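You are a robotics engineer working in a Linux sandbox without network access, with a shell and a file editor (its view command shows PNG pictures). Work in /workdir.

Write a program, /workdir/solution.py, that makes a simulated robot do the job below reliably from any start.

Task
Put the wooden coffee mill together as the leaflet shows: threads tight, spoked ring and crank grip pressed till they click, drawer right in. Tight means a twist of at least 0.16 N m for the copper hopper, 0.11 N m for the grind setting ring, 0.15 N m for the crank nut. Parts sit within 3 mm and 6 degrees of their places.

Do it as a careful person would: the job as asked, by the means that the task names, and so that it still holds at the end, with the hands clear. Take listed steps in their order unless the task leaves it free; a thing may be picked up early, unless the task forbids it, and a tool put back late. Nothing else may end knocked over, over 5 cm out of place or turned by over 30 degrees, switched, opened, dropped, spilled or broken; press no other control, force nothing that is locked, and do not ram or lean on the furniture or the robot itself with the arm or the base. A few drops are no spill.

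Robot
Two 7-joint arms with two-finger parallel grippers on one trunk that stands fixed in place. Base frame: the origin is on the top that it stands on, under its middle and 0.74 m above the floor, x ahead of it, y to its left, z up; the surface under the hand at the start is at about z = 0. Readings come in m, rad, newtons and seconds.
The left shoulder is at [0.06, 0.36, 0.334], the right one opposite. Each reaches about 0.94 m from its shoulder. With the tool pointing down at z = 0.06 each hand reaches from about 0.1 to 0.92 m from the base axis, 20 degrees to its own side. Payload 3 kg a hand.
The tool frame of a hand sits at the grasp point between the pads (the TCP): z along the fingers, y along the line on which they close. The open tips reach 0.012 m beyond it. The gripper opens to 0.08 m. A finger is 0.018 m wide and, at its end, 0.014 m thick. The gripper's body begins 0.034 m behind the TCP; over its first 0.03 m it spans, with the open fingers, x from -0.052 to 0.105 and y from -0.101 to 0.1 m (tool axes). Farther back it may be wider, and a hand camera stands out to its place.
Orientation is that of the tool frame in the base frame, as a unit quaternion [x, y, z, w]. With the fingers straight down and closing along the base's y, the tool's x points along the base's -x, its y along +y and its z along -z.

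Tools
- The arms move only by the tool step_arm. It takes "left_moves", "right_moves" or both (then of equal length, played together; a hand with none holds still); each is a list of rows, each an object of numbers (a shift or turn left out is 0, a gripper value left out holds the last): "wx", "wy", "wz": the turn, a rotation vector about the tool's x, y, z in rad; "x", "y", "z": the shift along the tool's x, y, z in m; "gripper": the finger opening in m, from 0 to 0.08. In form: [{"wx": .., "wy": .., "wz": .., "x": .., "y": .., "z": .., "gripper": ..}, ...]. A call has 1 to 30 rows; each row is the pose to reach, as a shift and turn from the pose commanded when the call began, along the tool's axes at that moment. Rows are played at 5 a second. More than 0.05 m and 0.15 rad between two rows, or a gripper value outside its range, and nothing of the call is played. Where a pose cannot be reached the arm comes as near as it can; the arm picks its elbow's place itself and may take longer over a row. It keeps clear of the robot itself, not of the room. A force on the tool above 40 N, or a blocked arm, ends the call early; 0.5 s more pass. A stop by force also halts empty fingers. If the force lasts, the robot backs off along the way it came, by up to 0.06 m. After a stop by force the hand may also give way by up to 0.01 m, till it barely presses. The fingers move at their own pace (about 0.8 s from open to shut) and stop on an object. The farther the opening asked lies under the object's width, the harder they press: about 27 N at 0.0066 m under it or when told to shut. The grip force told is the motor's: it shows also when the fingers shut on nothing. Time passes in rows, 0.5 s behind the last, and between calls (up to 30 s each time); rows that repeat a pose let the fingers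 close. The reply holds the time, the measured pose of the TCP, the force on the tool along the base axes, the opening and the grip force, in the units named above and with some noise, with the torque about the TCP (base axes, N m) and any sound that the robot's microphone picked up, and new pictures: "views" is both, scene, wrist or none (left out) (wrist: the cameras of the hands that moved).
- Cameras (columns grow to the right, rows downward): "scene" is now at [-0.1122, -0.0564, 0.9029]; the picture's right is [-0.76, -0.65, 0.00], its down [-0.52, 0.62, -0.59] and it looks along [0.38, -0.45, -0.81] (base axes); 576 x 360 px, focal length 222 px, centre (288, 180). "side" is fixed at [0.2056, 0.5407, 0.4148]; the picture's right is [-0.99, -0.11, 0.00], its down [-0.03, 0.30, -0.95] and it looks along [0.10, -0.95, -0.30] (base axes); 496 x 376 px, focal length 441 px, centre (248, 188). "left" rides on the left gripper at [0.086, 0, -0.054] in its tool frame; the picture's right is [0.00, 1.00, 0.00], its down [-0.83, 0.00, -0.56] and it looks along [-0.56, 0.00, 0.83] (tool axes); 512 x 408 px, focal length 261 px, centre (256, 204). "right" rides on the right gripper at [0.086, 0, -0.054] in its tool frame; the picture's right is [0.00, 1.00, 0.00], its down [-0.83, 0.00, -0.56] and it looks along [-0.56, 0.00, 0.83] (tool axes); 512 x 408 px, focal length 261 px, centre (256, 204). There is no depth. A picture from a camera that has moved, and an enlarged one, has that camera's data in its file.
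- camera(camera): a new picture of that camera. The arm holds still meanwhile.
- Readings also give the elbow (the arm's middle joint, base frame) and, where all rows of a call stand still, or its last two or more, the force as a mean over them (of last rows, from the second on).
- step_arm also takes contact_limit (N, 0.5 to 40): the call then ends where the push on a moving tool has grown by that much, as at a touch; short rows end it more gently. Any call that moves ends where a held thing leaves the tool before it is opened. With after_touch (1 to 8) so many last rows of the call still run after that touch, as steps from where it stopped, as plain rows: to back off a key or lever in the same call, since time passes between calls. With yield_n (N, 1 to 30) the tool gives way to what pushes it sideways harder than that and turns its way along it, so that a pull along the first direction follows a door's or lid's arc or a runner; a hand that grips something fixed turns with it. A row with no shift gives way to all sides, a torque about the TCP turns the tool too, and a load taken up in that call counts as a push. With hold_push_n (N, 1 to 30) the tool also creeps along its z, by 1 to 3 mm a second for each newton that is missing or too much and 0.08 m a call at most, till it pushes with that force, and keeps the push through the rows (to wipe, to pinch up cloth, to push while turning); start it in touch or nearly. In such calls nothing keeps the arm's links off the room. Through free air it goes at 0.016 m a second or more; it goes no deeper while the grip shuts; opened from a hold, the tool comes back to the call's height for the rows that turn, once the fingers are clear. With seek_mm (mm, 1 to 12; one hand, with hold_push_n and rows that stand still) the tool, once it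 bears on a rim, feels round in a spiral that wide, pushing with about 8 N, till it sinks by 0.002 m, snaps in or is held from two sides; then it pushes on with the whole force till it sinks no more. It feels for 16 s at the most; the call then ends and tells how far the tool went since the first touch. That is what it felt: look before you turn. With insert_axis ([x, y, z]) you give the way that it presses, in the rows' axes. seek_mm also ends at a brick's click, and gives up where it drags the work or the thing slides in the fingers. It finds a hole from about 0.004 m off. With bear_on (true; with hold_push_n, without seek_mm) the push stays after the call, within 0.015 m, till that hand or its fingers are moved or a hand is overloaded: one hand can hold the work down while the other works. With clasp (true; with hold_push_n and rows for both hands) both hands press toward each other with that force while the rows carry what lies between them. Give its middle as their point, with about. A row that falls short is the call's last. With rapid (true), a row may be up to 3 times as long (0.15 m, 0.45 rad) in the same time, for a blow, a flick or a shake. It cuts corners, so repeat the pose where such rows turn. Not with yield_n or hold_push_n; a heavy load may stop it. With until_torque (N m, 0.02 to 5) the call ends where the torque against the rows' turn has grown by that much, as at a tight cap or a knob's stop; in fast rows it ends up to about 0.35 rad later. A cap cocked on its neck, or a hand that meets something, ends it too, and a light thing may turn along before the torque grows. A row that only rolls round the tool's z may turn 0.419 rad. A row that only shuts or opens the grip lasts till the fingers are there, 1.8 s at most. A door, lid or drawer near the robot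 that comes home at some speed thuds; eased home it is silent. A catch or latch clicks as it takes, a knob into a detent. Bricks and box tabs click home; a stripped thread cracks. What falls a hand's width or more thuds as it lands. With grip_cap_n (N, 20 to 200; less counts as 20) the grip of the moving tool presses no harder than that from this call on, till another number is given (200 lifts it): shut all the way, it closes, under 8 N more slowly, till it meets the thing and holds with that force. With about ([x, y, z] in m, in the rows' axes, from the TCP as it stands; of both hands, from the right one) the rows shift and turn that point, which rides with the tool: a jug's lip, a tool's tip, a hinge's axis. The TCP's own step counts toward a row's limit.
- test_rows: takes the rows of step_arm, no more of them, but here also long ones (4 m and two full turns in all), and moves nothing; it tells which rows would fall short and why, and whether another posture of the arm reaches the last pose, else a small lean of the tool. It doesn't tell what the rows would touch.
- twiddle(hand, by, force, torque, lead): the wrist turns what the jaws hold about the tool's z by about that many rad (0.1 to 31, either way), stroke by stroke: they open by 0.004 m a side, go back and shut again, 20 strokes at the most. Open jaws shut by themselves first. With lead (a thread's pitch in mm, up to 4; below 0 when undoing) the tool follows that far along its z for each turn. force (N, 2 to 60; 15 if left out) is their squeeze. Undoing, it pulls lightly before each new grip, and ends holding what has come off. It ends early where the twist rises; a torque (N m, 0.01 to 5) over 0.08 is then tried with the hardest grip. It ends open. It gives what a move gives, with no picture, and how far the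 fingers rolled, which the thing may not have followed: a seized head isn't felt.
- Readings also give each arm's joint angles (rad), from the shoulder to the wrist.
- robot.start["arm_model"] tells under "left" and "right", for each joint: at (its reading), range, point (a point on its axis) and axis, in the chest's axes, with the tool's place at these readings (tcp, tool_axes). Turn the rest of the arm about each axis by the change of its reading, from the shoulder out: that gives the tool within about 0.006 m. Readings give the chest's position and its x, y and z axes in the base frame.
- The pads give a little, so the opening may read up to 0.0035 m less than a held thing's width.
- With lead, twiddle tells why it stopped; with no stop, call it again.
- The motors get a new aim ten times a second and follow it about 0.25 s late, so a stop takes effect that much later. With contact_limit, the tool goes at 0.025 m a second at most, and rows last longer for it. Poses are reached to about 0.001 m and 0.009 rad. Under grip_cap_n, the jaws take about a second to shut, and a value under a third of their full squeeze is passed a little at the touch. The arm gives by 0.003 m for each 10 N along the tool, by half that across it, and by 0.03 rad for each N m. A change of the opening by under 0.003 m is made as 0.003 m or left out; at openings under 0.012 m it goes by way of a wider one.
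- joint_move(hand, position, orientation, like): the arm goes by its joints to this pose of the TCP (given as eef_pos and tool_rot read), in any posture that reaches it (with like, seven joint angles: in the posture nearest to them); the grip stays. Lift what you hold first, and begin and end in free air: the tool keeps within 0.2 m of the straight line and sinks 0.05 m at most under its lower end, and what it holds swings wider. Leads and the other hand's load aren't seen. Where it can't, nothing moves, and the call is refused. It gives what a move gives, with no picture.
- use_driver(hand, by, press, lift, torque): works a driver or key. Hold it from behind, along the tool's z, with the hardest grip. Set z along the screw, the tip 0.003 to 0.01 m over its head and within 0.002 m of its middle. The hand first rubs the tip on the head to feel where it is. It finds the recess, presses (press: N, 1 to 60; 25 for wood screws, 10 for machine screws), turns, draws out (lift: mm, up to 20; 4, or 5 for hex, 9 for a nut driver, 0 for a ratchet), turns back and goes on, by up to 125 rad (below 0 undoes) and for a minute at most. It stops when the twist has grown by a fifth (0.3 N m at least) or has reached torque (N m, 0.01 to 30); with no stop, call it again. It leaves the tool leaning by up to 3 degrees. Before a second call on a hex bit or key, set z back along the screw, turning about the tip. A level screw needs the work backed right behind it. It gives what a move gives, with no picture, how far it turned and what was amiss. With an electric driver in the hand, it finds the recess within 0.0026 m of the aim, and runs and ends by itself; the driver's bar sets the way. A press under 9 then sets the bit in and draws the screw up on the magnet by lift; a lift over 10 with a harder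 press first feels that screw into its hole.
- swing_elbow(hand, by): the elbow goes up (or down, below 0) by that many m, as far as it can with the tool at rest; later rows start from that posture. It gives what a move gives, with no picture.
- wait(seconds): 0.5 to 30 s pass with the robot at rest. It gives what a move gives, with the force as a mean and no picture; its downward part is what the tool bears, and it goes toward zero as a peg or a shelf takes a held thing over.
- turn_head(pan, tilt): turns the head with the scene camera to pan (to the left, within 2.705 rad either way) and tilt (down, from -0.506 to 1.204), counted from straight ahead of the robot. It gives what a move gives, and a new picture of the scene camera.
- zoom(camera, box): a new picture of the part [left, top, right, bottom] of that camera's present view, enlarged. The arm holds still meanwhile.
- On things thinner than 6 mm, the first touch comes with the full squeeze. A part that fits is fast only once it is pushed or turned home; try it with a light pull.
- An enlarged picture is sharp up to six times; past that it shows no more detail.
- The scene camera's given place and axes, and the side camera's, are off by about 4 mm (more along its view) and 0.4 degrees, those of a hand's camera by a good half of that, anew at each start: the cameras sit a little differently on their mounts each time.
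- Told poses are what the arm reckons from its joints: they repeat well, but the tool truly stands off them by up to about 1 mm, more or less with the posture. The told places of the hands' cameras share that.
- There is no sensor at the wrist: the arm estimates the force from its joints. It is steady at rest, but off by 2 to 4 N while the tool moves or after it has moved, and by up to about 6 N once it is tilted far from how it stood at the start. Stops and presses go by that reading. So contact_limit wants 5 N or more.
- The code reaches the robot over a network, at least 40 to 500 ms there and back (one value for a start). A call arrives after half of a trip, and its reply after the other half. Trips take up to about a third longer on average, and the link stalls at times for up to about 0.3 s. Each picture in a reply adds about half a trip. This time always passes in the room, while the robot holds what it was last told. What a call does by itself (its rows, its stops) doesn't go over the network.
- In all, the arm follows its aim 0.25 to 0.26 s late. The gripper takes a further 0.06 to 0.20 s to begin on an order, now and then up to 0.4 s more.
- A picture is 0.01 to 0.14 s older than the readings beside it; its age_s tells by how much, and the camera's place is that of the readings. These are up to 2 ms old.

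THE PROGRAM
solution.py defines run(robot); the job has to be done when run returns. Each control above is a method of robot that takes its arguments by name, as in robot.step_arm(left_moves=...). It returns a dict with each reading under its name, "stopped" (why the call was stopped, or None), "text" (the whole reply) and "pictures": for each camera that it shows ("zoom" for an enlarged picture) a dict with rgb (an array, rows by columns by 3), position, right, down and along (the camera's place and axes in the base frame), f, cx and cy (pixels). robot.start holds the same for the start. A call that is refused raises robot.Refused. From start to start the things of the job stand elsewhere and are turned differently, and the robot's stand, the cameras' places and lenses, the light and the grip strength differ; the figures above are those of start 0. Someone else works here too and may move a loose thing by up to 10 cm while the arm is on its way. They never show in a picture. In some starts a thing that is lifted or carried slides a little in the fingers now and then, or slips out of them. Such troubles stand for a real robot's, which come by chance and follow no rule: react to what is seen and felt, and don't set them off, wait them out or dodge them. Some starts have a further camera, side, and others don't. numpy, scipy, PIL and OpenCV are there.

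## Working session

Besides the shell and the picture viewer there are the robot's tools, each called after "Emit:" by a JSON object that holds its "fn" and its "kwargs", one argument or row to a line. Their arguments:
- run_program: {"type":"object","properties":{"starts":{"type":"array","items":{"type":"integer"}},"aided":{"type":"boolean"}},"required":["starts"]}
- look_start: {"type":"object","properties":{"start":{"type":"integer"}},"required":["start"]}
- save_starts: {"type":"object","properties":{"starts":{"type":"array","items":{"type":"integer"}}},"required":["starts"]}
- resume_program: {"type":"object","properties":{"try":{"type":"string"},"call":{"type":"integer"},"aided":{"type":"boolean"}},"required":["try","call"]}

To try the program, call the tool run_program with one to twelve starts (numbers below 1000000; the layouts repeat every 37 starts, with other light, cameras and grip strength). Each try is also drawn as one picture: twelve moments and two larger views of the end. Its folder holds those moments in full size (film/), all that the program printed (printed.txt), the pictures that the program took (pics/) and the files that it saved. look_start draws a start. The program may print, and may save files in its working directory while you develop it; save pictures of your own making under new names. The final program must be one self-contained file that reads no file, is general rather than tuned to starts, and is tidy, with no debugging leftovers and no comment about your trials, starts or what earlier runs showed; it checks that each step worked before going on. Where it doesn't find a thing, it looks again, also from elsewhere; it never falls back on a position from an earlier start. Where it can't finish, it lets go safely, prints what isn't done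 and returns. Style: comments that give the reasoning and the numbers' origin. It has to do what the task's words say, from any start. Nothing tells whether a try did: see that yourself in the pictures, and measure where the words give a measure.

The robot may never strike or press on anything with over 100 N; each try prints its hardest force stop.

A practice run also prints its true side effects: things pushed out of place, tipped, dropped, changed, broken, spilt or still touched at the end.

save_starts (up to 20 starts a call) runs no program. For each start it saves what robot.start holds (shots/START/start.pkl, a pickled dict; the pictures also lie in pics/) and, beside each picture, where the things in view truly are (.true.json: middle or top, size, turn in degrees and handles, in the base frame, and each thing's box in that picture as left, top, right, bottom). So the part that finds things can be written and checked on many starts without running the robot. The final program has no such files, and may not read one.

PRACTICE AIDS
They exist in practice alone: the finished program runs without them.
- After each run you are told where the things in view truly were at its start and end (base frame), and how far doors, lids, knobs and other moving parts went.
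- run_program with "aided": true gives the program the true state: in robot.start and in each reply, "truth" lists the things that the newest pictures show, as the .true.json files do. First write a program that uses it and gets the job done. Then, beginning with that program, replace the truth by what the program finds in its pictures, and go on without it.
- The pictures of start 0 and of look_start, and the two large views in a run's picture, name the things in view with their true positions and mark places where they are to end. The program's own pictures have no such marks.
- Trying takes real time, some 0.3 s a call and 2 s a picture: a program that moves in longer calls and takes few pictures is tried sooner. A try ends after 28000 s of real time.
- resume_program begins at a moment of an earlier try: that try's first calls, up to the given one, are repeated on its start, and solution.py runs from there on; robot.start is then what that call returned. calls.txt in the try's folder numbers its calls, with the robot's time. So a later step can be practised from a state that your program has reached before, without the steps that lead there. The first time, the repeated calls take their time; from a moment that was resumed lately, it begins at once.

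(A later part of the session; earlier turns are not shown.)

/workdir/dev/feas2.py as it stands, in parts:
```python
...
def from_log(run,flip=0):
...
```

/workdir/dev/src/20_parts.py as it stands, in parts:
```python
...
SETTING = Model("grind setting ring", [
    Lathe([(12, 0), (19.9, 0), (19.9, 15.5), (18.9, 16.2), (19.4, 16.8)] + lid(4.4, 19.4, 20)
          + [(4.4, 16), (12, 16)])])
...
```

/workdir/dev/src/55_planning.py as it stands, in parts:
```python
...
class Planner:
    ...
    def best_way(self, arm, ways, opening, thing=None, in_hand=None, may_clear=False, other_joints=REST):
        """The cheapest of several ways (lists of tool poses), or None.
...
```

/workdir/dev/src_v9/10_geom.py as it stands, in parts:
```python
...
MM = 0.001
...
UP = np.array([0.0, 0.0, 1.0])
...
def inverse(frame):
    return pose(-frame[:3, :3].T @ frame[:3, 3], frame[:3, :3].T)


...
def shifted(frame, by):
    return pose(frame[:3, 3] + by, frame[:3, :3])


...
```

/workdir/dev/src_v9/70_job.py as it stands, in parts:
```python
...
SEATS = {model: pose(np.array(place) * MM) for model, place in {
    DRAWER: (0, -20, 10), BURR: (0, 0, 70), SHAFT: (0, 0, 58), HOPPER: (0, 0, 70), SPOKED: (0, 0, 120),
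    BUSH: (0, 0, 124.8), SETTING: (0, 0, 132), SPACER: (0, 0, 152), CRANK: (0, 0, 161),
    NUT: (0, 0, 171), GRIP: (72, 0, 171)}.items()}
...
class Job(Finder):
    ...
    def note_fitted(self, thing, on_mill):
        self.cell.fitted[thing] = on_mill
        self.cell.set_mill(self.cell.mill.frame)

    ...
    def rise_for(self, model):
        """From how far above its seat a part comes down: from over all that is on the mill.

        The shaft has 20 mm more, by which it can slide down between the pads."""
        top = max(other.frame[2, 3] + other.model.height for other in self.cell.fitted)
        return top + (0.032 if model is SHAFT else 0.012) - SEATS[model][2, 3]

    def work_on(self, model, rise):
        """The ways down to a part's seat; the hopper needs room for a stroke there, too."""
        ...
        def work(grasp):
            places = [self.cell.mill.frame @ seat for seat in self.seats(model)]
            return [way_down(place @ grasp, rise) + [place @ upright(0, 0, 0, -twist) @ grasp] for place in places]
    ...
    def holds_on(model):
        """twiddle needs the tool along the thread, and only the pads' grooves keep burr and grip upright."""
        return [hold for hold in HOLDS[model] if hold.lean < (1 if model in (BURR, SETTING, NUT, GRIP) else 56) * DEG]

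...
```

```bash
cd /workdir; for n in 52 43; do grep -v '^$' runs/050_start$n/printed.txt | awk '/#####/{f=1} f' | cut -c1-170 | grep -v "=====" ; echo; done
```

```text
[39] ##### crank nut 0
[39]   move crank nut right cost 1.7+2.0 w24 pitch -20 skew 0 in way [] [0.24 0.08] -> [ 0.14 -0.05] 5.6s
[47]   fit008 crank nut at [241.76  77.81   0.14] yaw 0.0 tilt 0.0 share 0.86 ERR [-1.2 -1.2] along -1.4 side r
[55]   fit009 in hand moved [-0.61 -0.01 -0.24] [-0.06 -1.54  0.03] [0.91, 0.9, 0.81, 0.87]
[57] step_arm r {'contact_limit': 7.0} [143.3 -54.7  18.7] F [1.4, 2.0, -2.4] T [-0.25, 0.42, -0.1] w 24.1 | stopped in row 11 (right hand): touch
[58] step_arm r {'contact_limit': 7.0} [143.3 -54.7  18.7] F [1.5, 1.1, -2.1] T [-0.23, 0.37, -0.15] w 24.1 | stopped in row 1 (right hand): touch
[62]   fit010 crank nut at [128.74 -54.75  12.21] yaw -1.2 tilt 90.0 share 0.84 ERR [-0.1  0.1] along 0.1 side r
[62] moved True
[65]   truth crank nut ([0.138, -0.055, 0.012], 89.0, 90, [-0.004, 0.027])
[72] scan fit011 left nut 0.87 t90 | missing [] 5s
[72] found nut [138. -56.] y-1 t90
[72]   move crank nut right cost 2.6+1.9 w24 pitch -45 skew 0 in way [] [ 0.13 -0.06] -> [ 0.14 -0.06] 1.6s
[80]   fit012 crank nut at [128.47 -55.43  12.22] yaw -1.0 tilt 90.0 share 0.88 ERR [-0.3 -0.6] along 0.3 side r
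[89]   fit013 in hand moved [ 0.22  0.14 -0.25] [ 0.05 -0.12 -0.13] [0.96, 0.95, 0.85, 0.95]
[95]   fit014 crank nut at [137.41 -58.12   0.14] yaw 120.0 tilt 0.0 share 0.91 ERR [ 0.4 -1.1] along -1.2 side r
[96]   truth crank nut ([0.137, -0.057, 0.009], -78.0, 0, [0.0, 0.019])
[96] ##### result nut [137. -58.] y120 t0
[96] ##### crank spacer 0
[96]   move crank spacer left cost 2.1+1.4 w20 pitch -20 skew -6 in way [] [ 0.37 -0.29] -> [0.13 0.07] 60.0s
[106]   fit015 crank spacer at [ 367.3  -290.82   -0.01] yaw 0.0 tilt 0.0 share 0.92 ERR [-1.7  0.2] along -1.7 side l
[115]   fit016 in hand moved [-0.09 -0.02  0.28] [-0.22  0.08  0.13] [0.84, 0.85, 0.69, 0.85]
[117] step_arm l {'contact_limit': 7.0} [127.9  73.9  21. ] F [-1.9, 1.7, 0.6] T [-0.16, -0.01, 0.03] w 18.5 | stopped in row 12 (left hand): touch
[118] step_arm l {'contact_limit': 7.0} [127.   74.5  20.5] F [-1.5, 1.3, 0.2] T [-0.06, 0.01, 0.1] w 18.5 | stopped in row 3 (left hand): touch
[122]   fit017 crank spacer at [118.44  83.13  10.01] yaw -39.7 tilt 90.0 share 0.86 ERR [-0.1  0.3] along 0.2 side l
[122] moved True
[125]   truth crank spacer ([0.122, 0.08, 0.01], 51.0, 90, [0.0, 0.019])
[134] scan fit018 right space 0.60 t90 | missing ['crank spacer'] 2s
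[139] scan fit019 right space 0.79 t90 | missing [] 3s
[139] found spacer [123.  80.] y141 t90
[139]   move crank spacer right cost 2.8+1.2 w9 pitch 0 skew 0 in way [] [0.13 0.08] -> [0.15 0.05] 0.6s
[144]   fit020 crank spacer at [125.43  76.72  10.03] yaw 140.5 tilt 90.0 share 0.85 ERR [-0.  -0.4] along -0.4 side r
[153]   fit021 in hand moved [-0.07 -0.   -0.14] [ 0.01 -0.08 -0.03] [0.95, 0.92, 0.95, 0.93]
[159]   fit022 crank spacer at [153.41  55.52  10.03] yaw -79.3 tilt 90.0 share 0.85 ERR [1.3 0.1] along -1.2 side r
[160]   truth crank spacer ([0.153, 0.051, 0.01], -170.0, 90, [-0.004, 0.023])
[160]   move crank spacer right cost 4.6+3.1 w20 pitch -45 skew 0 in way [] [0.15 0.06] -> [ 0.48 -0.42] 2.7s
[164]   fit023 crank spacer at [151.85  55.44   9.99] yaw -79.9 tilt 90.0 share 0.87 ERR [-0.4  0. ] along 0.1 side r
[172]   fit024 in hand moved [-0.15 -0.05 -0.08] [ 0.1  -1.08 -0.08] [0.88, 0.92, 0.89, 0.79]
[178]   fit025 crank spacer at [ 480.78 -415.37   -0.  ] yaw 160.0 tilt 0.0 share 0.92 ERR [ 0.8 -0.4] along -0.9 side r
[179]   truth crank spacer ([0.48, -0.415, 0.004], 9.0, 180, [0.0, 0.009])
[179] ##### result spacer [ 481. -415.] y160 t0
[179] ##### grind setting ring 1
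[179]   move grind setting ring right cost 2.0+2.2 w40 pitch -35 skew 0 in way [] [0.35 0.05] -> [0.33 0.05] 3.7s
[185]   fit026 grind setting ring at [355.25  50.15   0.01] yaw 0.0 tilt 0.0 share 0.90 ERR [ 0.2 -0.9] along -0.7 side r
[195]   fit027 in hand moved [-0.39  0.06  0.09] [-0.06 -0.32  0.03] [0.95, 0.95, 0.94, 0.84]
[201]   fit028 grind setting ring at [355.51  48.73  19.84] yaw 159.9 tilt 90.0 share 0.93 ERR [-0.9  0.2] along -0.9 side r
[201] moved True
[203]   move grind setting ring right cost 2.9+1.8 w40 pitch -55 skew 0 in way [] [0.36 0.05] -> [0.35 0.05] 1.9s
[209]   fit029 grind setting ring at [356.35  48.11  19.69] yaw 159.5 tilt 90.0 share 0.92 ERR [-0.  -0.4] along -0.1 side r
[219]   fit030 in hand moved [ 0.12  0.02 -0.01] [-0.11  1.91 -0.15] [0.9, 0.9, 0.92, 0.81]
[221] step_arm r {'contact_limit': 7.0} [343.   51.3  23.6] F [-1.4, 0.4, 0.5] T [0.1, -0.18, 0.03] w 39.2 | stopped in row 12 (right hand): touch
[226]   fit031 grind setting ring at [349.03  42.86  19.84] yaw 122.3 tilt 90.0 share 0.44 ERR [-2.3  1.3] along -2.6 side r
[226] (staging) the grind setting ring is not where it was
[229]   truth grind setting ring ([0.346, 0.05, 0.01], 106.0, 180, [0.0, 0.02])
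[238] scan fit032 left ring 0.88 t180 | missing [] 5s
[238] found ring [344.  51.] y180 t180
[238]   move grind setting ring right cost 3.0+1.6 w40 pitch 35 skew 0 in way [] [0.34 0.05] -> [0.38 0.05] 7.8s
[244]   fit033 grind setting ring at [345.98  49.97  19.79] yaw 149.8 tilt 180.0 share 0.94 ERR [-0. -0.] along 0.0 side r
[248] step_arm r {} [347.6  47.8  82.3] F [-0.5, -0.6, -2.1] T [-0.14, 0.07, -0.05] w 0.0 | stopped in row 5 (right hand): the held thing left the tool; the commanded pos
Trouble: the grind setting ring slipped out of the fingers. Trying again.
[259] scan fit034 left ring 0.88 t180 | missing [] 4s
[259]   move grind setting ring right cost 3.0+1.6 w40 pitch 35 skew 0 in way [] [0.35 0.05] -> [0.38 0.05] 8.0s
[267]   fit035 grind setting ring at [354.56  53.8   19.77] yaw -170.2 tilt 180.0 share 0.95 ERR [ 0.6 -0.2] along -0.6 side r
[277]   fit036 in hand moved [-0.42 -0.01 -0.37] [ 0.07 -0.56 -0.05] [0.97, 0.97, 0.97, 0.97]
[279] step_arm r {'contact_limit': 7.0} [376.6  50.1  23.9] F [0.1, -0.2, 1.1] T [-0.04, -0.02, 0.13] w 37.4 | stopped in row 10 (right hand): touch
[280] step_arm r {'contact_limit': 7.0} [376.5  50.1  23.9] F [-0.4, -0.5, 1.6] T [-0.04, 0.0, 0.12] w 37.4 | stopped in row 4 (right hand): touch
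[284]   fit037 grind setting ring at [380.03  56.03  19.89] yaw 0.3 tilt 90.0 share 0.97 ERR [0.  0.1] along 0.0 side r
[285]   truth grind setting ring ([0.39, 0.056, 0.019], 90.0, 90, [-0.008, 0.046])
[285]   move grind setting ring right cost 4.2+1.5 w40 pitch 68 skew 0 in way [] [0.38 0.06] -> [0.34 0.05] 2.7s
[289]   fit038 grind setting ring at [380.84  56.03  19.8 ] yaw -0.1 tilt 90.0 share 0.91 ERR [0.8 0. ] along -0.8 side r
[297]   fit039 in hand moved [0.   0.1  0.28] [-0.06  0.21 -0.11] [0.97, 0.97, 0.93, 0.97]
[303]   fit040 grind setting ring at [346.87  51.11   0.01] yaw -160.0 tilt 0.0 share 0.95 ERR [-0.1  0.1] along 0.1 side r
[304]   truth grind setting ring ([0.347, 0.051, 0.01], -106.0, 0, [0.0, 0.02])
[304] ##### result ring [347.  51.] y-160 t0
[304] ##### ring burr 0
[304]   move ring burr left cost 2.7+1.5 w42 pitch -35 skew 0 in way [] [ 0.23 -0.2 ] -> [0.17 0.05] 3.8s
[312]   fit041 ring burr at [ 231.71 -203.01   -0.13] yaw 0.0 tilt 0.0 share 0.92 ERR [ 0.7 -1. ] along -1.2 side l
[316] step_arm l {} [ 233.4 -203.9  106.5] F [-0.7, -0.2, -0.8] T [-0.08, 0.04, 0.01] w 0.0 | stopped in row 6 (left hand): the held thing left the tool; the commanded po
[316] (staging) the ring burr slipped out of the fingers
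[319]   truth ring burr ([0.257, -0.185, 0.01], 146.0, 0, [0.0, 0.02])
[324] scan fit042 left burr 0.83 | missing [] 3s
[324] found burr [ 255. -185.] y0 t0
[324] ##### result burr [ 255. -185.] y0 t0

[47] ##### crank nut 0
[47]   move crank nut right cost 1.6+1.5 w24 pitch -20 skew 0 in way [] [0.41 0.05] -> [ 0.34 -0.04] 3.9s
[51]   fit015 crank nut at [408.53  47.94   0.13] yaw 0.0 tilt 0.0 share 0.86 ERR [-1.5 -0.1] along -1.5 side r
[59]   fit016 in hand moved [ 1.53 -0.07  0.01] [-0.06  3.96  0.04] [0.81, 0.8, 0.79, 0.76]
[61] step_arm r {'contact_limit': 7.0} [340.2 -37.1  19.9] F [1.0, 0.7, -1.5] T [-0.1, 0.05, -0.25] w 22.9 | stopped in row 12 (right hand): touch
[62] step_arm r {'contact_limit': 7.0} [340.1 -37.2  19.9] F [1.4, 1.1, -1.5] T [-0.13, 0.07, -0.31] w 22.9 | stopped in row 5 (right hand): touch
[66]   fit017 crank nut at [343.68 -52.6   12.13] yaw 118.4 tilt 90.0 share 0.89 ERR [-0.7 -0.5] along 0.1 side r
[66] moved True
[69]   truth crank nut ([0.34, -0.044, 0.012], 29.0, 90, [-0.004, 0.027])
[76] scan fit018 left nut 0.85 t90 | missing [] 5s
[76] found nut [338. -44.] y120 t90
[76]   move crank nut right cost 2.8+1.1 w24 pitch -45 skew 0 in way [] [ 0.34 -0.05] -> [ 0.33 -0.05] 1.7s
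[82]   fit019 crank nut at [343.5  -52.42  12.1 ] yaw 119.5 tilt 90.0 share 0.86 ERR [-1.  -0.4] along -0.2 side r
[89]   fit020 in hand moved [-0.21  0.11  0.11] [-0.1  -1.31  0.06] [0.95, 0.94, 0.93, 0.93]
[95]   fit021 crank nut at [332.63 -41.73   0.13] yaw -120.0 tilt 0.0 share 0.81 ERR [0.6 1.3] along -1.4 side r
[96]   truth crank nut ([0.332, -0.043, 0.009], -137.0, 0, [0.0, 0.019])
[96] ##### result nut [333. -42.] y-120 t0
[96] ##### crank nut 1
[96]   move crank nut right cost 0.9+1.9 w24 pitch -20 skew 0 in way [] [ 0.33 -0.04] -> [ 0.31 -0.01] 9.6s
[99]   fit022 crank nut at [332.73 -41.65   0.12] yaw -120.0 tilt 0.0 share 0.78 ERR [0.7 1.4] along -1.5 side r
[107]   fit023 in hand moved [-0.62 -0.01 -0.1 ] [-0.05 -0.84  0.02] [0.9, 0.83, 0.87, 0.89]
[109] step_arm r {'contact_limit': 7.0} [306.3 -10.5  18.6] F [2.8, -0.3, -1.3] T [-0.05, 0.31, -0.24] w 23.6 | stopped in row 12 (right hand): touch
[110] step_arm r {'contact_limit': 7.0} [306.4 -10.5  18.6] F [3.0, -0.1, -1.2] T [-0.05, 0.31, -0.24] w 23.6 | stopped in row 4 (right hand): touch
[114]   fit024 crank nut at [294.25 -18.97  12.22] yaw 42.5 tilt 90.0 share 0.85 ERR [ 0.  -0.8] along 0.5 side r
[114] moved True
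[116]   move crank nut left cost 3.9+1.3 w24 pitch 45 skew 6 in way [] [ 0.29 -0.02] -> [ 0.33 -0.04] 10.3s
[126]   fit025 crank nut at [297.45 -27.5   12.19] yaw 0.3 tilt 90.0 share 0.23 ERR [ 70.6 -18.4] along 33.0 side l
[126] (staging) the crank nut is not where it was
[129]   truth crank nut ([0.236, -0.009, 0.012], -46.0, 90, [-0.004, 0.027])
[139] scan fit026 right nut 0.84 t90 | missing [] 5s
[139] found nut [234. -10.] y45 t90
[139]   move crank nut right cost 5.0+1.4 w24 pitch -45 skew 0 in way ['crank grip'] [ 0.23 -0.02] -> [ 0.33 -0.05] 3.2s
[139]   move crank grip left cost 6.4+2.0 w29 pitch -35 skew 0 in way ['crank nut'] [0.26 0.03] -> [0.12 0.06] 2.0s
[139]   move crank nut right cost 3.8+2.3 w24 pitch 55 skew 0 in way [] [ 0.23 -0.02] -> [ 0.46 -0.48] 1.4s
[143]   fit027 crank nut at [229.73 -15.9   12.18] yaw 44.4 tilt 90.0 share 0.85 ERR [ 0.3 -0.5] along -0.2 side r
[152]   fit028 in hand moved [ 0.67 -0.1  -0.81] [-0.03  1.72  0.07] [0.73, 0.83, 0.82, 0.73]
[154] step_arm r {'contact_limit': 7.0} [ 458.1 -475.4   16.2] F [-0.3, -0.5, 1.1] T [-0.01, -0.1, 0.04] w 24.1 | stopped in row 12 (right hand): touch
[155] step_arm r {'contact_limit': 7.0} [ 458.1 -475.3   16.2] F [-0.6, -0.4, 1.6] T [0.04, -0.12, 0.0] w 24.1 | stopped in row 3 (right hand): touch
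[159]   fit029 crank nut at [ 457.05 -474.93   12.19] yaw -40.0 tilt 90.0 share 0.84 ERR [ 0.1 -0.8] along -0.6 side r
[159]   move crank grip left cost 3.9+1.2 w29 pitch -35 skew 0 in way [] [0.26 0.03] -> [0.12 0.06] 1.2s
[167]   fit030 crank grip at [260.98  30.54  11.94] yaw 157.2 tilt 84.0 share 0.95 ERR [ 0.1 -0.3] along 0.2 side l
[176]   fit031 in hand moved [-0.23 -0.44 -0.06] [ 0.71 -0.09  0.06] [0.92, 0.93, 0.92, 0.92]
[178] step_arm l {'contact_limit': 7.0} [121.6  58.6  25.9] F [2.1, -0.5, 2.2] T [0.15, 0.01, 0.08] w 27.1 | stopped in row 12 (left hand): touch
[183]   fit032 crank grip at [121.09  58.5   -0.03] yaw -36.8 tilt 0.0 share 0.94 ERR [ 1.1 -0.5] along -1.2 side l
[183]   move crank nut right cost 3.0+0.9 w18 pitch 0 skew 0 in way [] [ 0.46 -0.47] -> [ 0.33 -0.05] 0.8s
[190]   fit033 crank nut at [ 455.86 -475.28   12.25] yaw -40.4 tilt 90.0 share 0.83 ERR [-1.1 -1.2] along -1.7 side r
[198]   fit034 in hand moved [-0.21 -0.22  0.07] [-0.21 -0.12 -0.04] [0.9, 0.87, 0.9, 0.91]
[200] step_arm r {'contact_limit': 7.0} [329.9 -46.5  17.1] F [1.4, 0.7, 1.7] T [-0.01, 0.17, 0.08] w 18.0 | stopped in row 11 (right hand): touch
[201] step_arm r {'contact_limit': 7.0} [329.9 -46.5  17.1] F [1.2, 0.6, 1.6] T [-0.03, 0.14, 0.09] w 18.0 | stopped in row 4 (right hand): touch
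[205]   fit035 crank nut at [326.83 -55.29  12.13] yaw 80.5 tilt 90.0 share 0.86 ERR [ 1.4 -1.2] along -1.5 side r
[206]   truth crank nut ([0.327, -0.045, 0.012], -10.0, 90, [-0.004, 0.027])
[206]   move crank nut right cost 2.7+0.6 w24 pitch -45 skew 0 in way [] [ 0.33 -0.06] -> [ 0.33 -0.05] 2.7s
[210]   fit036 crank nut at [325.24 -55.27  12.2 ] yaw 79.3 tilt 90.0 share 0.91 ERR [-0.1 -1.2] along 1.2 side r
[217]   fit037 in hand moved [ 0.06  0.02 -0.39] [ 0.24 -0.1  -0.31] [0.92, 0.92, 0.91, 0.87]
[223]   fit038 crank nut at [332.54 -42.54   0.13] yaw -120.0 tilt 0.0 share 0.80 ERR [0.5 0.5] along -0.7 side r
[224]   truth crank nut ([0.332, -0.043, 0.009], -139.0, 0, [0.0, 0.019])
[224] ##### result nut [333. -43.] y-120 t0
[224] ##### bronze bush 1
[224]   move bronze bush None [ 0.51 -0.43] -> None 147.3s
[224] moved False
[226]   move bronze bush None [ 0.51 -0.43] -> None 52.4s
[226] moved False
[229]   truth bronze bush ([0.513, -0.425, 0.012], 180.0, 0, [0.0, 0.023])
[234] scan fit039 right bush 0.92 | missing [] 3s
[234] found bush [ 511. -425.] y0 t0
[234] ##### result bush [ 511. -425.] y0 t0
[234] ##### grind setting ring 0
[234]   move grind setting ring right cost 2.7+0.7 w40 pitch -35 skew 0 in way [] [ 0.43 -0.06] -> [0.27 0.01] 1.3s
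[239]   fit040 grind setting ring at [430.92 -59.    -0.11] yaw 0.0 tilt 0.0 share 0.92 ERR [-0.1  1. ] along -1.0 side r
[247]   fit041 in hand moved [-0.3   0.11  0.55] [-0.15 -0.05  0.1 ] [0.96, 0.96, 0.76, 0.96]
[249] step_arm r {'contact_limit': 7.0} [269.2  14.1  24. ] F [2.6, -0.9, -1.4] T [0.17, 0.42, 0.0] w 38.1 | stopped in row 12 (right hand): touch
[250] step_arm r {'contact_limit': 7.0} [269.3  14.1  24. ] F [2.9, -1.4, -1.5] T [0.17, 0.47, -0.02] w 38.1 | stopped in row 3 (right hand): touch
[254]   fit042 grind setting ring at [244.87  10.85  19.82] yaw 0.3 tilt 90.0 share 0.94 ERR [-0.1 -0.1] along 0.1 side r
[254] moved True
[257]   truth grind setting ring ([0.255, 0.011, 0.019], 90.0, 90, [-0.008, 0.046])
[262] scan fit043 right ring 0.90 t90 | missing [] 3s
[262] found ring [253.  11.] y0 t90
[262]   move grind setting ring right cost 1.7+1.2 w40 pitch -35 skew 0 in way [] [0.24 0.01] -> [0.26 0.01] 1.1s
[266]   fit044 grind setting ring at [244.71  10.54  19.87] yaw 0.3 tilt 90.0 share 0.94 ERR [-0.3 -0.4] along 0.3 side r
[276]   fit045 in hand moved [-0.53  0.07 -0.4 ] [-0.18 -0.29  0.13] [0.96, 0.95, 0.94, 0.91]
[278] step_arm r {'contact_limit': 7.0} [255.9  12.3  23.6] F [2.3, -2.6, -0.2] T [0.33, 0.19, 0.1] w 38.8 | stopped in row 12 (right hand): touch
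[283]   fit046 grind setting ring at [255.5   13.35  -0.11] yaw 127.2 tilt 0.0 share 0.87 ERR [ 0.5 -1.7] along -1.7 side r
[284]   truth grind setting ring ([0.255, 0.015, 0.01], 173.0, 0, [0.0, 0.02])
[284] ##### result ring [255.  13.] y127 t0
```

```bash
cd /workdir; cp -r dev/src dev/src_v10; grep -v '^$' runs/049_start69/printed.txt | grep -n -i -B6 -A6 "above 40\|force on the tool went\|blocked\|too high\|over 40" | cut -c1-230 | head -50; for n in 54 62 65; do echo == $n; grep -v '^$' runs/049_start$n/printed.txt | grep -B4 -A7 "no way to bring" | cut -c1-200; done
```

```text
== 54
[101]   fit023 mill at [ 390.41 -211.6    -0.12] yaw -92.1 tilt 0.0 share 0.93 ERR [-0.6  0.4] along -0.6 side l
[106]   fit024 drawer at [ 256.55 -451.84   -0.55] yaw 160.4 tilt 0.0 share 0.80 ERR [ 0.6 -0.7] along 0.4 side l
[106]   fit025 drawer at [ 256.15 -453.65   -0.14] yaw 160.5 tilt 0.0 share 0.63 ERR [ 0.2 -2.5] along 2.2 side l
[106]   fit026 drawer at [ 257.59 -449.02    0.15] yaw 160.1 tilt 0.0 share 0.51 ERR [1.7 2.2] along -2.6 side l
Trouble: no way to bring the drawer. Trying again.
[120] scan fit027 left drawe 0.75 | missing [] 4s
[120] plan drawer left cost 6.8+4.1 w74 pitch -15 skew 0 in way ['crank grip'] uses [('l', 3.7), ('l', 4.1), ('l', 3.8)] 4.7s
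[120]   move crank grip left cost 2.8+0.8 w37 pitch 0 skew 0 in way [] [ 0.27 -0.12] -> [ 0.33 -0.03] 1.7s
[124]   fit028 crank grip at [ 273.41 -122.71   11.96] yaw -141.4 tilt 84.0 share 0.91 ERR [0.1 0.8] along -0.8 side l
[131]   fit029 in hand moved [-0.13  0.2  -0.44] [-0.35 -0.39 -0.66] [0.91, 0.89, 0.91, 0.92]
[137]   fit030 crank grip at [344.15 -19.76  11.93] yaw -141.3 tilt 84.0 share 0.87 ERR [-0.2  0.8] along -0.8 side l
[137] plan drawer left cost 4.1+1.2 w74 pitch -15 skew 0 in way [] uses [('l', 1.2), ('l', 1.2), ('l', 1.2)] 1.9s
== 62
[261]   landed bronze bush [ -0.23  -0.1  125.34]
[263] ===== screw_on grind setting ring t 534 real 705
[263] plan grind setting ring right cost 2.5+1.7 w40 pitch 0 skew 0 in way [] uses [('r', 1.7)] 0.2s
[267]   fit040 grind setting ring at [274.8   10.79   0.02] yaw 0.0 tilt 0.0 share 0.93 ERR [-0.2 -0.2] along -0.2 side r
Trouble: no way to bring the grind setting ring. Trying again.
[283] scan fit041 right ring 0.92 | missing [] 4s
[283] plan grind setting ring left cost 2.3+1.5 w40 pitch 0 skew 0 in way [] uses [('l', 1.5), ('r', 2.2)] 0.4s
[289]   fit042 grind setting ring at [274.69  10.6    0.05] yaw 0.0 tilt 0.0 share 0.93 ERR [-1.3 -0.4] along -1.3 side l
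[298]   fit043 in hand moved [-0.35 -0.03 -0.85] [ 0.25 -0.05  0.  ] [0.88, 0.88, 0.87, 0.71]
[299]   fit044 mill at [ 400.41 -100.32    0.26] yaw -85.1 tilt 0.0 share 0.84 ERR [-0.6  0.7] along -0.7 side l
[300]   fit045 burr shaft at [ 400.5  -101.15   58.26] yaw -85.1 tilt 0.0 share 0.74 ERR [-0.5 -0.1] along 0.1 side l
[300]   guide [ 0.09 -0.83  0.  ] turn 0
== 65
[266]   landed bronze bush [  0.46   0.3  125.22]
[268] ===== screw_on grind setting ring t 530 real 693
[268] plan grind setting ring right cost 2.5+1.7 w40 pitch 0 skew 0 in way [] uses [('r', 1.7)] 0.2s
[273]   fit039 grind setting ring at [ 479.83 -401.36    0.01] yaw -0.0 tilt 0.0 share 0.90 ERR [-0.2 -0.4] along -0.2 side r
Trouble: no way to bring the grind setting ring. Trying again.
[289] scan fit040 right ring 0.88 | missing [] 3s
[289] plan grind setting ring right cost 3.1+2.2 w40 pitch 0 skew 0 in way [] uses [('l', 1.6), ('r', 2.2)] 0.3s
[293]   fit041 grind setting ring at [ 480.03 -401.35    0.  ] yaw 0.0 tilt 0.0 share 0.90 ERR [ 0.  -0.4] along 0.0 side r
Trouble: no way to bring the grind setting ring. Trying again.
[318]   fit042 mill at [ 388.81 -118.06   -0.24] yaw -96.2 tilt 0.0 share 0.89 ERR [-0.2 -0.1] along -0.2 side s
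[318] scan fit043 None holde 0.93 crank 0.79 ring 0.81 grip 0.73 t84 nut 0.00 space 0.84 | missing ['crank grip', 'crank nut'] 8s
[323] scan fit044 left grip 0.79 t84 nut 0.00 | missing ['crank nut'] 3s
[326] scan fit045 left nut 0.85 | missing [] 0s
[326] plan grind setting ring right cost 3.1+2.3 w40 pitch 0 skew 0 in way [] uses [('l', 1.6), ('r', 2.3)] 0.3s
[332]   fit046 grind setting ring at [ 480.22 -401.17    0.  ] yaw 0.0 tilt 0.0 share 0.90 ERR [-0.8 -0.2] along -0.8 side r
[340]   fit047 in hand moved [-0.14  0.03 -0.16] [-0.19 -0.18  0.  ] [0.87, 0.86, 0.86, 0.87]
```

```bash
cd /workdir; cat dev/src/40_vision.py
```

```text
# --------------------------------------------------------------------------------------
# Seeing. There is no depth, so a part is placed by laying its shape's edges on the edges
# in the picture.
# --------------------------------------------------------------------------------------
class Picture:
    def __init__(self, shot, camera, fingers=(), tool=None):
        self.rgb = shot["rgb"]
        self.focal, self.centre = shot["f"], np.array([shot["cx"], shot["cy"]])
        self.camera = camera        # pose: x right, y down, z along the view
        self.fingers = list(fingers)
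        self.screens = list(fingers)    # (solid, pose) pairs known to stand in the view
        self.tool = tool
        self.size = np.array(self.rgb.shape[1::-1])
        self.blind = np.zeros(self.rgb.shape[:2], bool)     # where the robot is in the way
        self.blurs, self.slopes = {}, {}

    def tone(self):
        """In logarithms an edge is as strong in shade as in light; the 30 tames dark grain."""
        return np.log(self.rgb + np.float32(30))

    @property
    def eye(self):
        return self.camera[:3, 3]

    def project(self, points):
        local = (points - self.eye) @ self.camera[:3, :3]
        return self.centre + self.focal * local[..., :2] / np.maximum(local[..., 2:], 1e-3)

    def rays(self, pixels):
        local = np.concatenate([(pixels - self.centre) / self.focal, np.ones(pixels.shape[:-1] + (1,))], -1)
        return unit(local @ self.camera[:3, :3].T)

    def at(self, layer, pixels):
        """The values that a layer of the picture has at these pixels."""
        columns, rows = (pixels[..., k].clip(0, self.size[k] - 1).astype(int) for k in (0, 1))
        return layer.reshape(-1, *layer.shape[2:]).take(rows * self.size[0] + columns, 0)

    def motion(self, points, shifts):
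        """How the points' pixels move when the points move by small shifts."""
        return (self.project(points + shifts * 1e-5) - self.project(points)) * 1e5

    def shows(self, pixels, border=2):
        inside = abs(pixels - self.size / 2) < self.size / 2 - border
        return inside[..., 0] & inside[..., 1] & ~self.at(self.blind, pixels)

    def pixel_size(self, point):
        return (point - self.eye) @ self.camera[:3, 2] / self.focal

    def around(self, point, size):
        """The part of the picture that spans size round a point; a small picture is filtered faster."""
        middle, half = np.clip(self.project(point), 0, self.size), size / 2 / abs(self.pixel_size(point))
        (left, top), (right, bottom) = np.clip([middle - half, middle + half], 0, self.size).astype(int)
        cx, cy = self.centre - (left, top)
        part = Picture(dict(rgb=self.rgb[top:bottom, left:right], f=self.focal, cx=cx, cy=cy), self.camera)
        part.screens, part.blind = self.screens, self.blind[top:bottom, left:right].copy()
        return part

    def blurred(self, sigma):
        sigma = max(0.75, round(sigma * 2) / 2)
        if sigma not in self.blurs:
            self.blurs[sigma] = cv2.GaussianBlur(self.tone, (0, 0), sigma)
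        return self.blurs[sigma]

    def slope(self, sigma):
        """Per pixel, the edge strength (0 to 1) times the cosine and sine of twice its direction."""
        sigma = max(0.75, round(sigma * 2) / 2)
        if sigma not in self.slopes:
            gx, gy = (cv2.Sobel(self.blurred(sigma), -1, k, 1 - k) * (sigma + 0.7) / 8 for k in (1, 0))
            pair = np.stack([(gx * gx - gy * gy).sum(2), 2 * (gx * gy).sum(2)], -1)
            power = norm(pair)[..., None]
            self.slopes[sigma] = pair / (power + FAINT_EDGE ** 2)
        return self.slopes[sigma]

    def outline(self, model, frame, screens=()):
        """The visible edge points of a part (in its own frame) and their normals in the picture."""
        found = []
        for solid in model.solids:
            points, directions, outward = solid.edges(carry(inverse(frame @ solid.frame), self.eye))
            rot = solid.frame[:3, :3].T
            found.append((carry(solid.frame, points), directions @ rot, outward @ rot))
        own, directions, outward = (np.vstack(arrays) for arrays in zip(*found))
        points = carry(frame, own)
        keep = self.shows(self.project(points)) & (points[:, 2] > -0.002)
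        solids = [(solid, frame) for solid in model.solids] + list(screens) + self.screens
        keep[keep] = ~hidden(self.eye, carry(frame, own + 0.0003 * outward)[keep], solids)
        heading = unit(self.motion(points[keep], unit(directions[keep]) @ frame[:3, :3].T))
        return own[keep], heading[:, ::-1] * (1, -1)

    def nearest_edges(self, pixels, normals, reach):
        """Along each normal: how far off the best edge lies (px), and its strength (0 to 1)."""
        sigma = reach / 5
        steps = np.linspace(-reach, reach, 21)
        where = (pixels[:, None] + steps[:, None] * normals[:, None] - 0.5).astype(np.float32)
        strip = cv2.remap(self.blurred(sigma), where[..., 0], where[..., 1], cv2.INTER_CUBIC,
                          borderMode=cv2.BORDER_REPLICATE)
        slope = norm(np.gradient(strip, steps, axis=1)) * (max(sigma, 0.75) + 0.7)
        left, middle, right = slope[:, :-2], slope[:, 1:-1], slope[:, 2:]
        appeal = np.where((middle >= left) & (middle > right), np.sqrt(middle), 0)
        best = (appeal * np.exp(-1.5 * (steps[1:-1] / reach) ** 2)).argmax(1)
        rows = np.arange(len(best))
        left, middle, right, appeal = (a[rows, best] for a in (left, middle, right, appeal))
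        vertex = np.clip((right - left) / (2 * (2 * middle - left - right) + 1e-9), -1, 1)
        strength = (appeal > 0) * middle ** 2 / (middle ** 2 + FAINT_EDGE ** 2)
        return steps[best + 1] + vertex * (steps[1] - steps[0]), strength

    def agreement(self, pixels, normals, sigma):
        """How well edges of the right direction run through these pixels (0 to 1 each)."""
        pair = self.at(self.slope(sigma), pixels)
        return np.maximum(pair[..., 0] * (normals[..., 0] ** 2 - normals[..., 1] ** 2)
                          + pair[..., 1] * 2 * normals[..., 0] * normals[..., 1], 0)


FAINT_EDGE = 0.05       # an edge of this slope counts half: well above wood grain and noise
SIZE_ERROR = 0.12 * MM  # how well the models' radii are known
FEW_POINTS = 12         # with less of an outline in view, a part counts as hidden


def nudged(frame, axes, change):
    """The frame after a small shift and turn (six numbers) along and about the given axes."""
    rot = axes[:3, :3]
    return shifted(swung(frame, axes[:3, 3], rot @ change[3:]), rot @ change[:3])


def adjust(sightings, place, spread, reaches, guess=0.0):
    """Finds the numbers that lay the outlines best on the pictures' edges.

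    sightings: (picture, model) pairs. place(numbers): the pose for each of them. spread: how
    far from zero each number is expected (0: it is fixed). reaches: how far an edge is
    looked for in each round. Gives the numbers and the share of the outlines that found an edge."""
    spread = np.asarray(spread, float)
    free, numbers = np.flatnonzero(spread), np.zeros(len(spread)) + guess
    for reach in reaches:
        outlines = [picture.outline(model, frame)
                    for (picture, model), frame in zip(sightings, place(numbers))]
        used = [k for k, (own, _) in enumerate(outlines) if len(own)]
        if not used:
            return numbers, 0.0
        for _ in range(3):
            frames = place(numbers)
            moved = [place(numbers + 1e-5 * np.eye(len(spread))[k]) for k in free]
            rows, gaps, weights, close = [], [], [], []
            for k in used:
                picture, (own, normals) = sightings[k][0], outlines[k]
                pixels = picture.project(carry(frames[k], own))
                grain = picture.pixel_size(carry(frames[k], own.mean(0)))
                span = max(reach / grain, 2.5)
                gap, strength = picture.nearest_edges(pixels, normals, span)
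                rows.append(np.array([((picture.project(carry(other[k], own)) - pixels) * normals).sum(1)
                                      for other in moved]).T * 1e5)
                gaps.append(gap)
                # Neighbouring points share their errors, so one counts as good to a quarter
                # of a millimetre or one pixel only.
                weights.append(strength / (1 + (gap / (0.4 * span)) ** 2) ** 2
                               / max(0.25 * MM / grain, 1) ** 2)
                close.append(strength * (abs(gap) < max(0.35 * MM / grain, 1.2)))
            rows, gaps, weights = np.vstack(rows), np.concatenate(gaps), np.concatenate(weights)
            normal = rows.T @ (rows * weights[:, None]) + np.diag(spread[free] ** -2)
            numbers[free] += np.linalg.solve(normal, rows.T @ (weights * gaps)
                                             - numbers[free] / spread[free] ** 2)
    return numbers, float(np.concatenate(close).mean())


def best_fit(options):
    """Of (pose, score) pairs, the one with the highest score."""
    return max(options, key=lambda option: option[1], default=(None, 0.0))


def best_shift(picture, model, frame, axes, reach, step):
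    """Tries shifts on a grid along the given axes; gives the best pose and its score."""
    ticks = np.arange(-int(reach / step), int(reach / step) + 1) * step
    shifts = np.array(list(itertools.product(ticks, repeat=len(axes)))) @ axes
    own, normals = picture.outline(model, frame)
    if len(own) < FEW_POINTS:
        return frame, 0.0
    every = slice(None, None, 1 + len(own) // 250)
    points = carry(frame, own[every])
    pixels = picture.project(points + shifts[:, None])
    sigma = 0.45 * step / picture.pixel_size(points.mean(0))
    scores = (picture.agreement(pixels, normals[every], sigma) * picture.shows(pixels)).mean(1)
    return shifted(frame, shifts[scores.argmax()]), scores.max()


def best_turn(picture, model, frame, centre, yaws, reach, step):
    """The same for several turns about the upright through a centre, with shifts on the level."""
    return best_fit(best_shift(picture, model, swung(frame, centre, yaw * UP), np.eye(3)[:2], reach, step)
                    for yaw in yaws)


def fit(picture, model, frame, axes, spread, reach=2 * MM, start=None):
    """Moves a part along and about the axes till it fits the picture.

    frame is where it is expected and spread how sure that is; start is a better first guess.
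    Gives the pose, and the share of its outline that lies on edges."""
    # A model a tenth of a millimetre too large looks like a part nearer to the camera. A
    # seventh number, a shift along the line of sight, takes that up and is then dropped.
    own = picture.outline(model, frame if start is None else start)[0]
    if len(own) < FEW_POINTS:
        return frame, 0.0
    sight = carry(frame, own.mean(0)) - picture.eye
    spread = np.r_[spread, SIZE_ERROR / norm(own.std(0))]
    guess = np.zeros(7)
    if start is not None:
        change = inverse(axes) @ start @ inverse(frame) @ axes
        guess[:6] = np.r_[change[:3, 3], rotvec_of(change[:3, :3])]
    numbers, share = adjust([(picture, model)], lambda n: [shifted(nudged(frame, axes, n[:6]), n[6] * sight)],
                            spread, reach * np.array([1, 0.5, 0.25]), guess)
    return nudged(frame, axes, numbers[:6]), share
```

```bash
cd /workdir; cat > dev/t32.py <<'E'
from feas2 import *
c,j=from_log('049_start65')
for m in list(SEATS)[:6]: j.note_fitted(c.things[m],SEATS[m])
t=c.things[SETTING]; hold=j.holds_on(SETTING)[0]; work=j.work_on(SETTING,j.rise_for(SETTING))
for dz in (-1.5,-1,-.5,0,.5,1):
    g=shifted(hold.tool,dz*MM*UP)
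    w=j.best_way(c.right,work(g),hold.opening,t,inverse(g)); print(dz, w and round(w.cost,2))
E
timeout 100 python3 dev/t32.py; grep -v '^$' runs/049_start69/printed.txt | grep "step_arm\|twiddle\|joint_move" | grep -v "touch$\|heard\|twist\|torque" | cut -c1-260 | head
```

```text
-1.5 None
-1 None
-0.5 None
0 2.2
0.5 2.15
1 2.09
[105] step_arm l {} [223.4  23.5  14.9] F [-1.3, 1.7, 1.9] T [-0.11, -0.11, -0.25] w 30.2 | stopped in row 1 (left hand): the force on the tool passed its limit at 40 N (the readings are from after the stop); the commanded pose is now the measured one
```

```bash
cd /workdir; grep -v '^$' runs/049_start69/printed.txt | grep -B7 -A12 "passed its limit" | cut -c1-220; sed -n '96,108p' runs/049_start69/calls.txt | cut -c1-200; ls runs/049_start69 | grep -E "_c(9[0-9]|10[0-9]|11[0-9])\.jpg"
```

```text
Trouble: the fingers did not close on the bronze bush. Trying again.
[86] scan fit025 right bush 0.91 | missing [] 19s
[86] plan drawer left cost 9.5+3.8 w4 pitch 0 skew 0 in way ['crank spacer'] uses [('l', 3.7), ('l', 4.2), ('l', 3.9)] 11.5s
[86]   move crank spacer left cost 1.6+1.3 w20 pitch 20 skew 0 in way [] [ 0.31 -0.2 ] -> [0.22 0.02] 4.9s
[94]   fit026 crank spacer at [ 307.48 -196.98    0.01] yaw 0.0 tilt 0.0 share 0.91 ERR [0.5 0. ] along -0.4 side l
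[101]   fit027 in hand moved [-0.04 -0.01 -0.22] [ 0.01 -0.13  0.  ] [0.81, 0.86, 0.86, 0.86]
[103] step_arm l {'contact_limit': 7.0} [224.1  22.9  15.2] F [0.0, 2.0, 1.1] T [-0.15, -0.1, 0.02] w 18.2 | stopped in row 12 (left hand): touch
[105] step_arm l {} [223.4  23.5  14.9] F [-1.3, 1.7, 1.9] T [-0.11, -0.11, -0.25] w 30.2 | stopped in row 1 (left hand): the force on the tool passed its limit at 40 N (the readings are from after the stop); the command
[108]   fit028 crank spacer at [224.74  22.59   0.01] yaw 40.0 tilt 0.0 share 0.95 ERR [-0.3 -0.4] along 0.3 side l
[108] plan drawer left cost 7.1+1.5 w4 pitch 0 skew 0 in way [] uses [('l', 0.9), ('l', 1.9), ('l', 1.1)] 14.2s
[112]   fit029 mill at [ 410.3  -220.21    0.13] yaw -89.9 tilt 0.0 share 0.88 ERR [ 0.3 -0.2] along 0.3 side l
[117]   fit030 drawer at [ 244.63 -407.2    -0.01] yaw 161.7 tilt 0.0 share 0.85 ERR [ 0.7 -1. ] along 0.7 side l
[117]   fit031 drawer at [ 243.9  -409.67    0.08] yaw 161.5 tilt 0.0 share 0.74 ERR [-0.  -3.5] along 3.3 side l
[117]   fit032 drawer at [ 245.45 -404.23   -0.  ] yaw 162.0 tilt 0.0 share 0.69 ERR [1.5 2. ] along -2.3 side l
[127]   fit033 in hand moved [-0.58 -0.08 -0.07] [-0.02 -0.31 -0.13] [0.82, 0.83, 0.81, 0.66]
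[132] ===== push_drawer drawer t 243 real 502
[136]   fit034 mill at [ 410.47 -220.21    0.03] yaw -89.9 tilt 0.0 share 0.85 ERR [ 0.5 -0.2] along 0.5 side l
[140] step_arm l {'contact_limit': 7.0} [ 321.6 -220.7   37.1] F [-2.0, 0.9, 0.7] T [-0.35, -0.13, -0.13] w 0.0 | stopped in row 19 (left hand): touch
[141] step_arm l {'contact_limit': 7.0} [ 322.3 -220.3   37.9] F [-2.5, 0.9, 1.5] T [-0.06, -0.3, -0.11] w 0.0 | stopped in row 7 (left hand): touch
[148]   fit035 mill at [ 411.18 -220.23    0.08] yaw -89.9 tilt 0.0 share 0.87 ERR [ 0.2 -0.2] along 0.2 side l
96 182.7 s step_arm
97 183.8 s step_arm
98 185.6 s step_arm
99 188.2 s joint_move
100 189.4 s wait
101 189.5 s zoom
102 191.0 s step_arm
103 194.7 s step_arm
104 195.7 s step_arm
105 196.8 s step_arm
106 197.8 s step_arm
107 199.0 s wait
108 199.1 s zoom
fit026_c94.jpg
fit027_c101.jpg
fit028_c108.jpg
fit029_c112.jpg
fit030_c117.jpg
fit031_c117.jpg
fit032_c117.jpg
```

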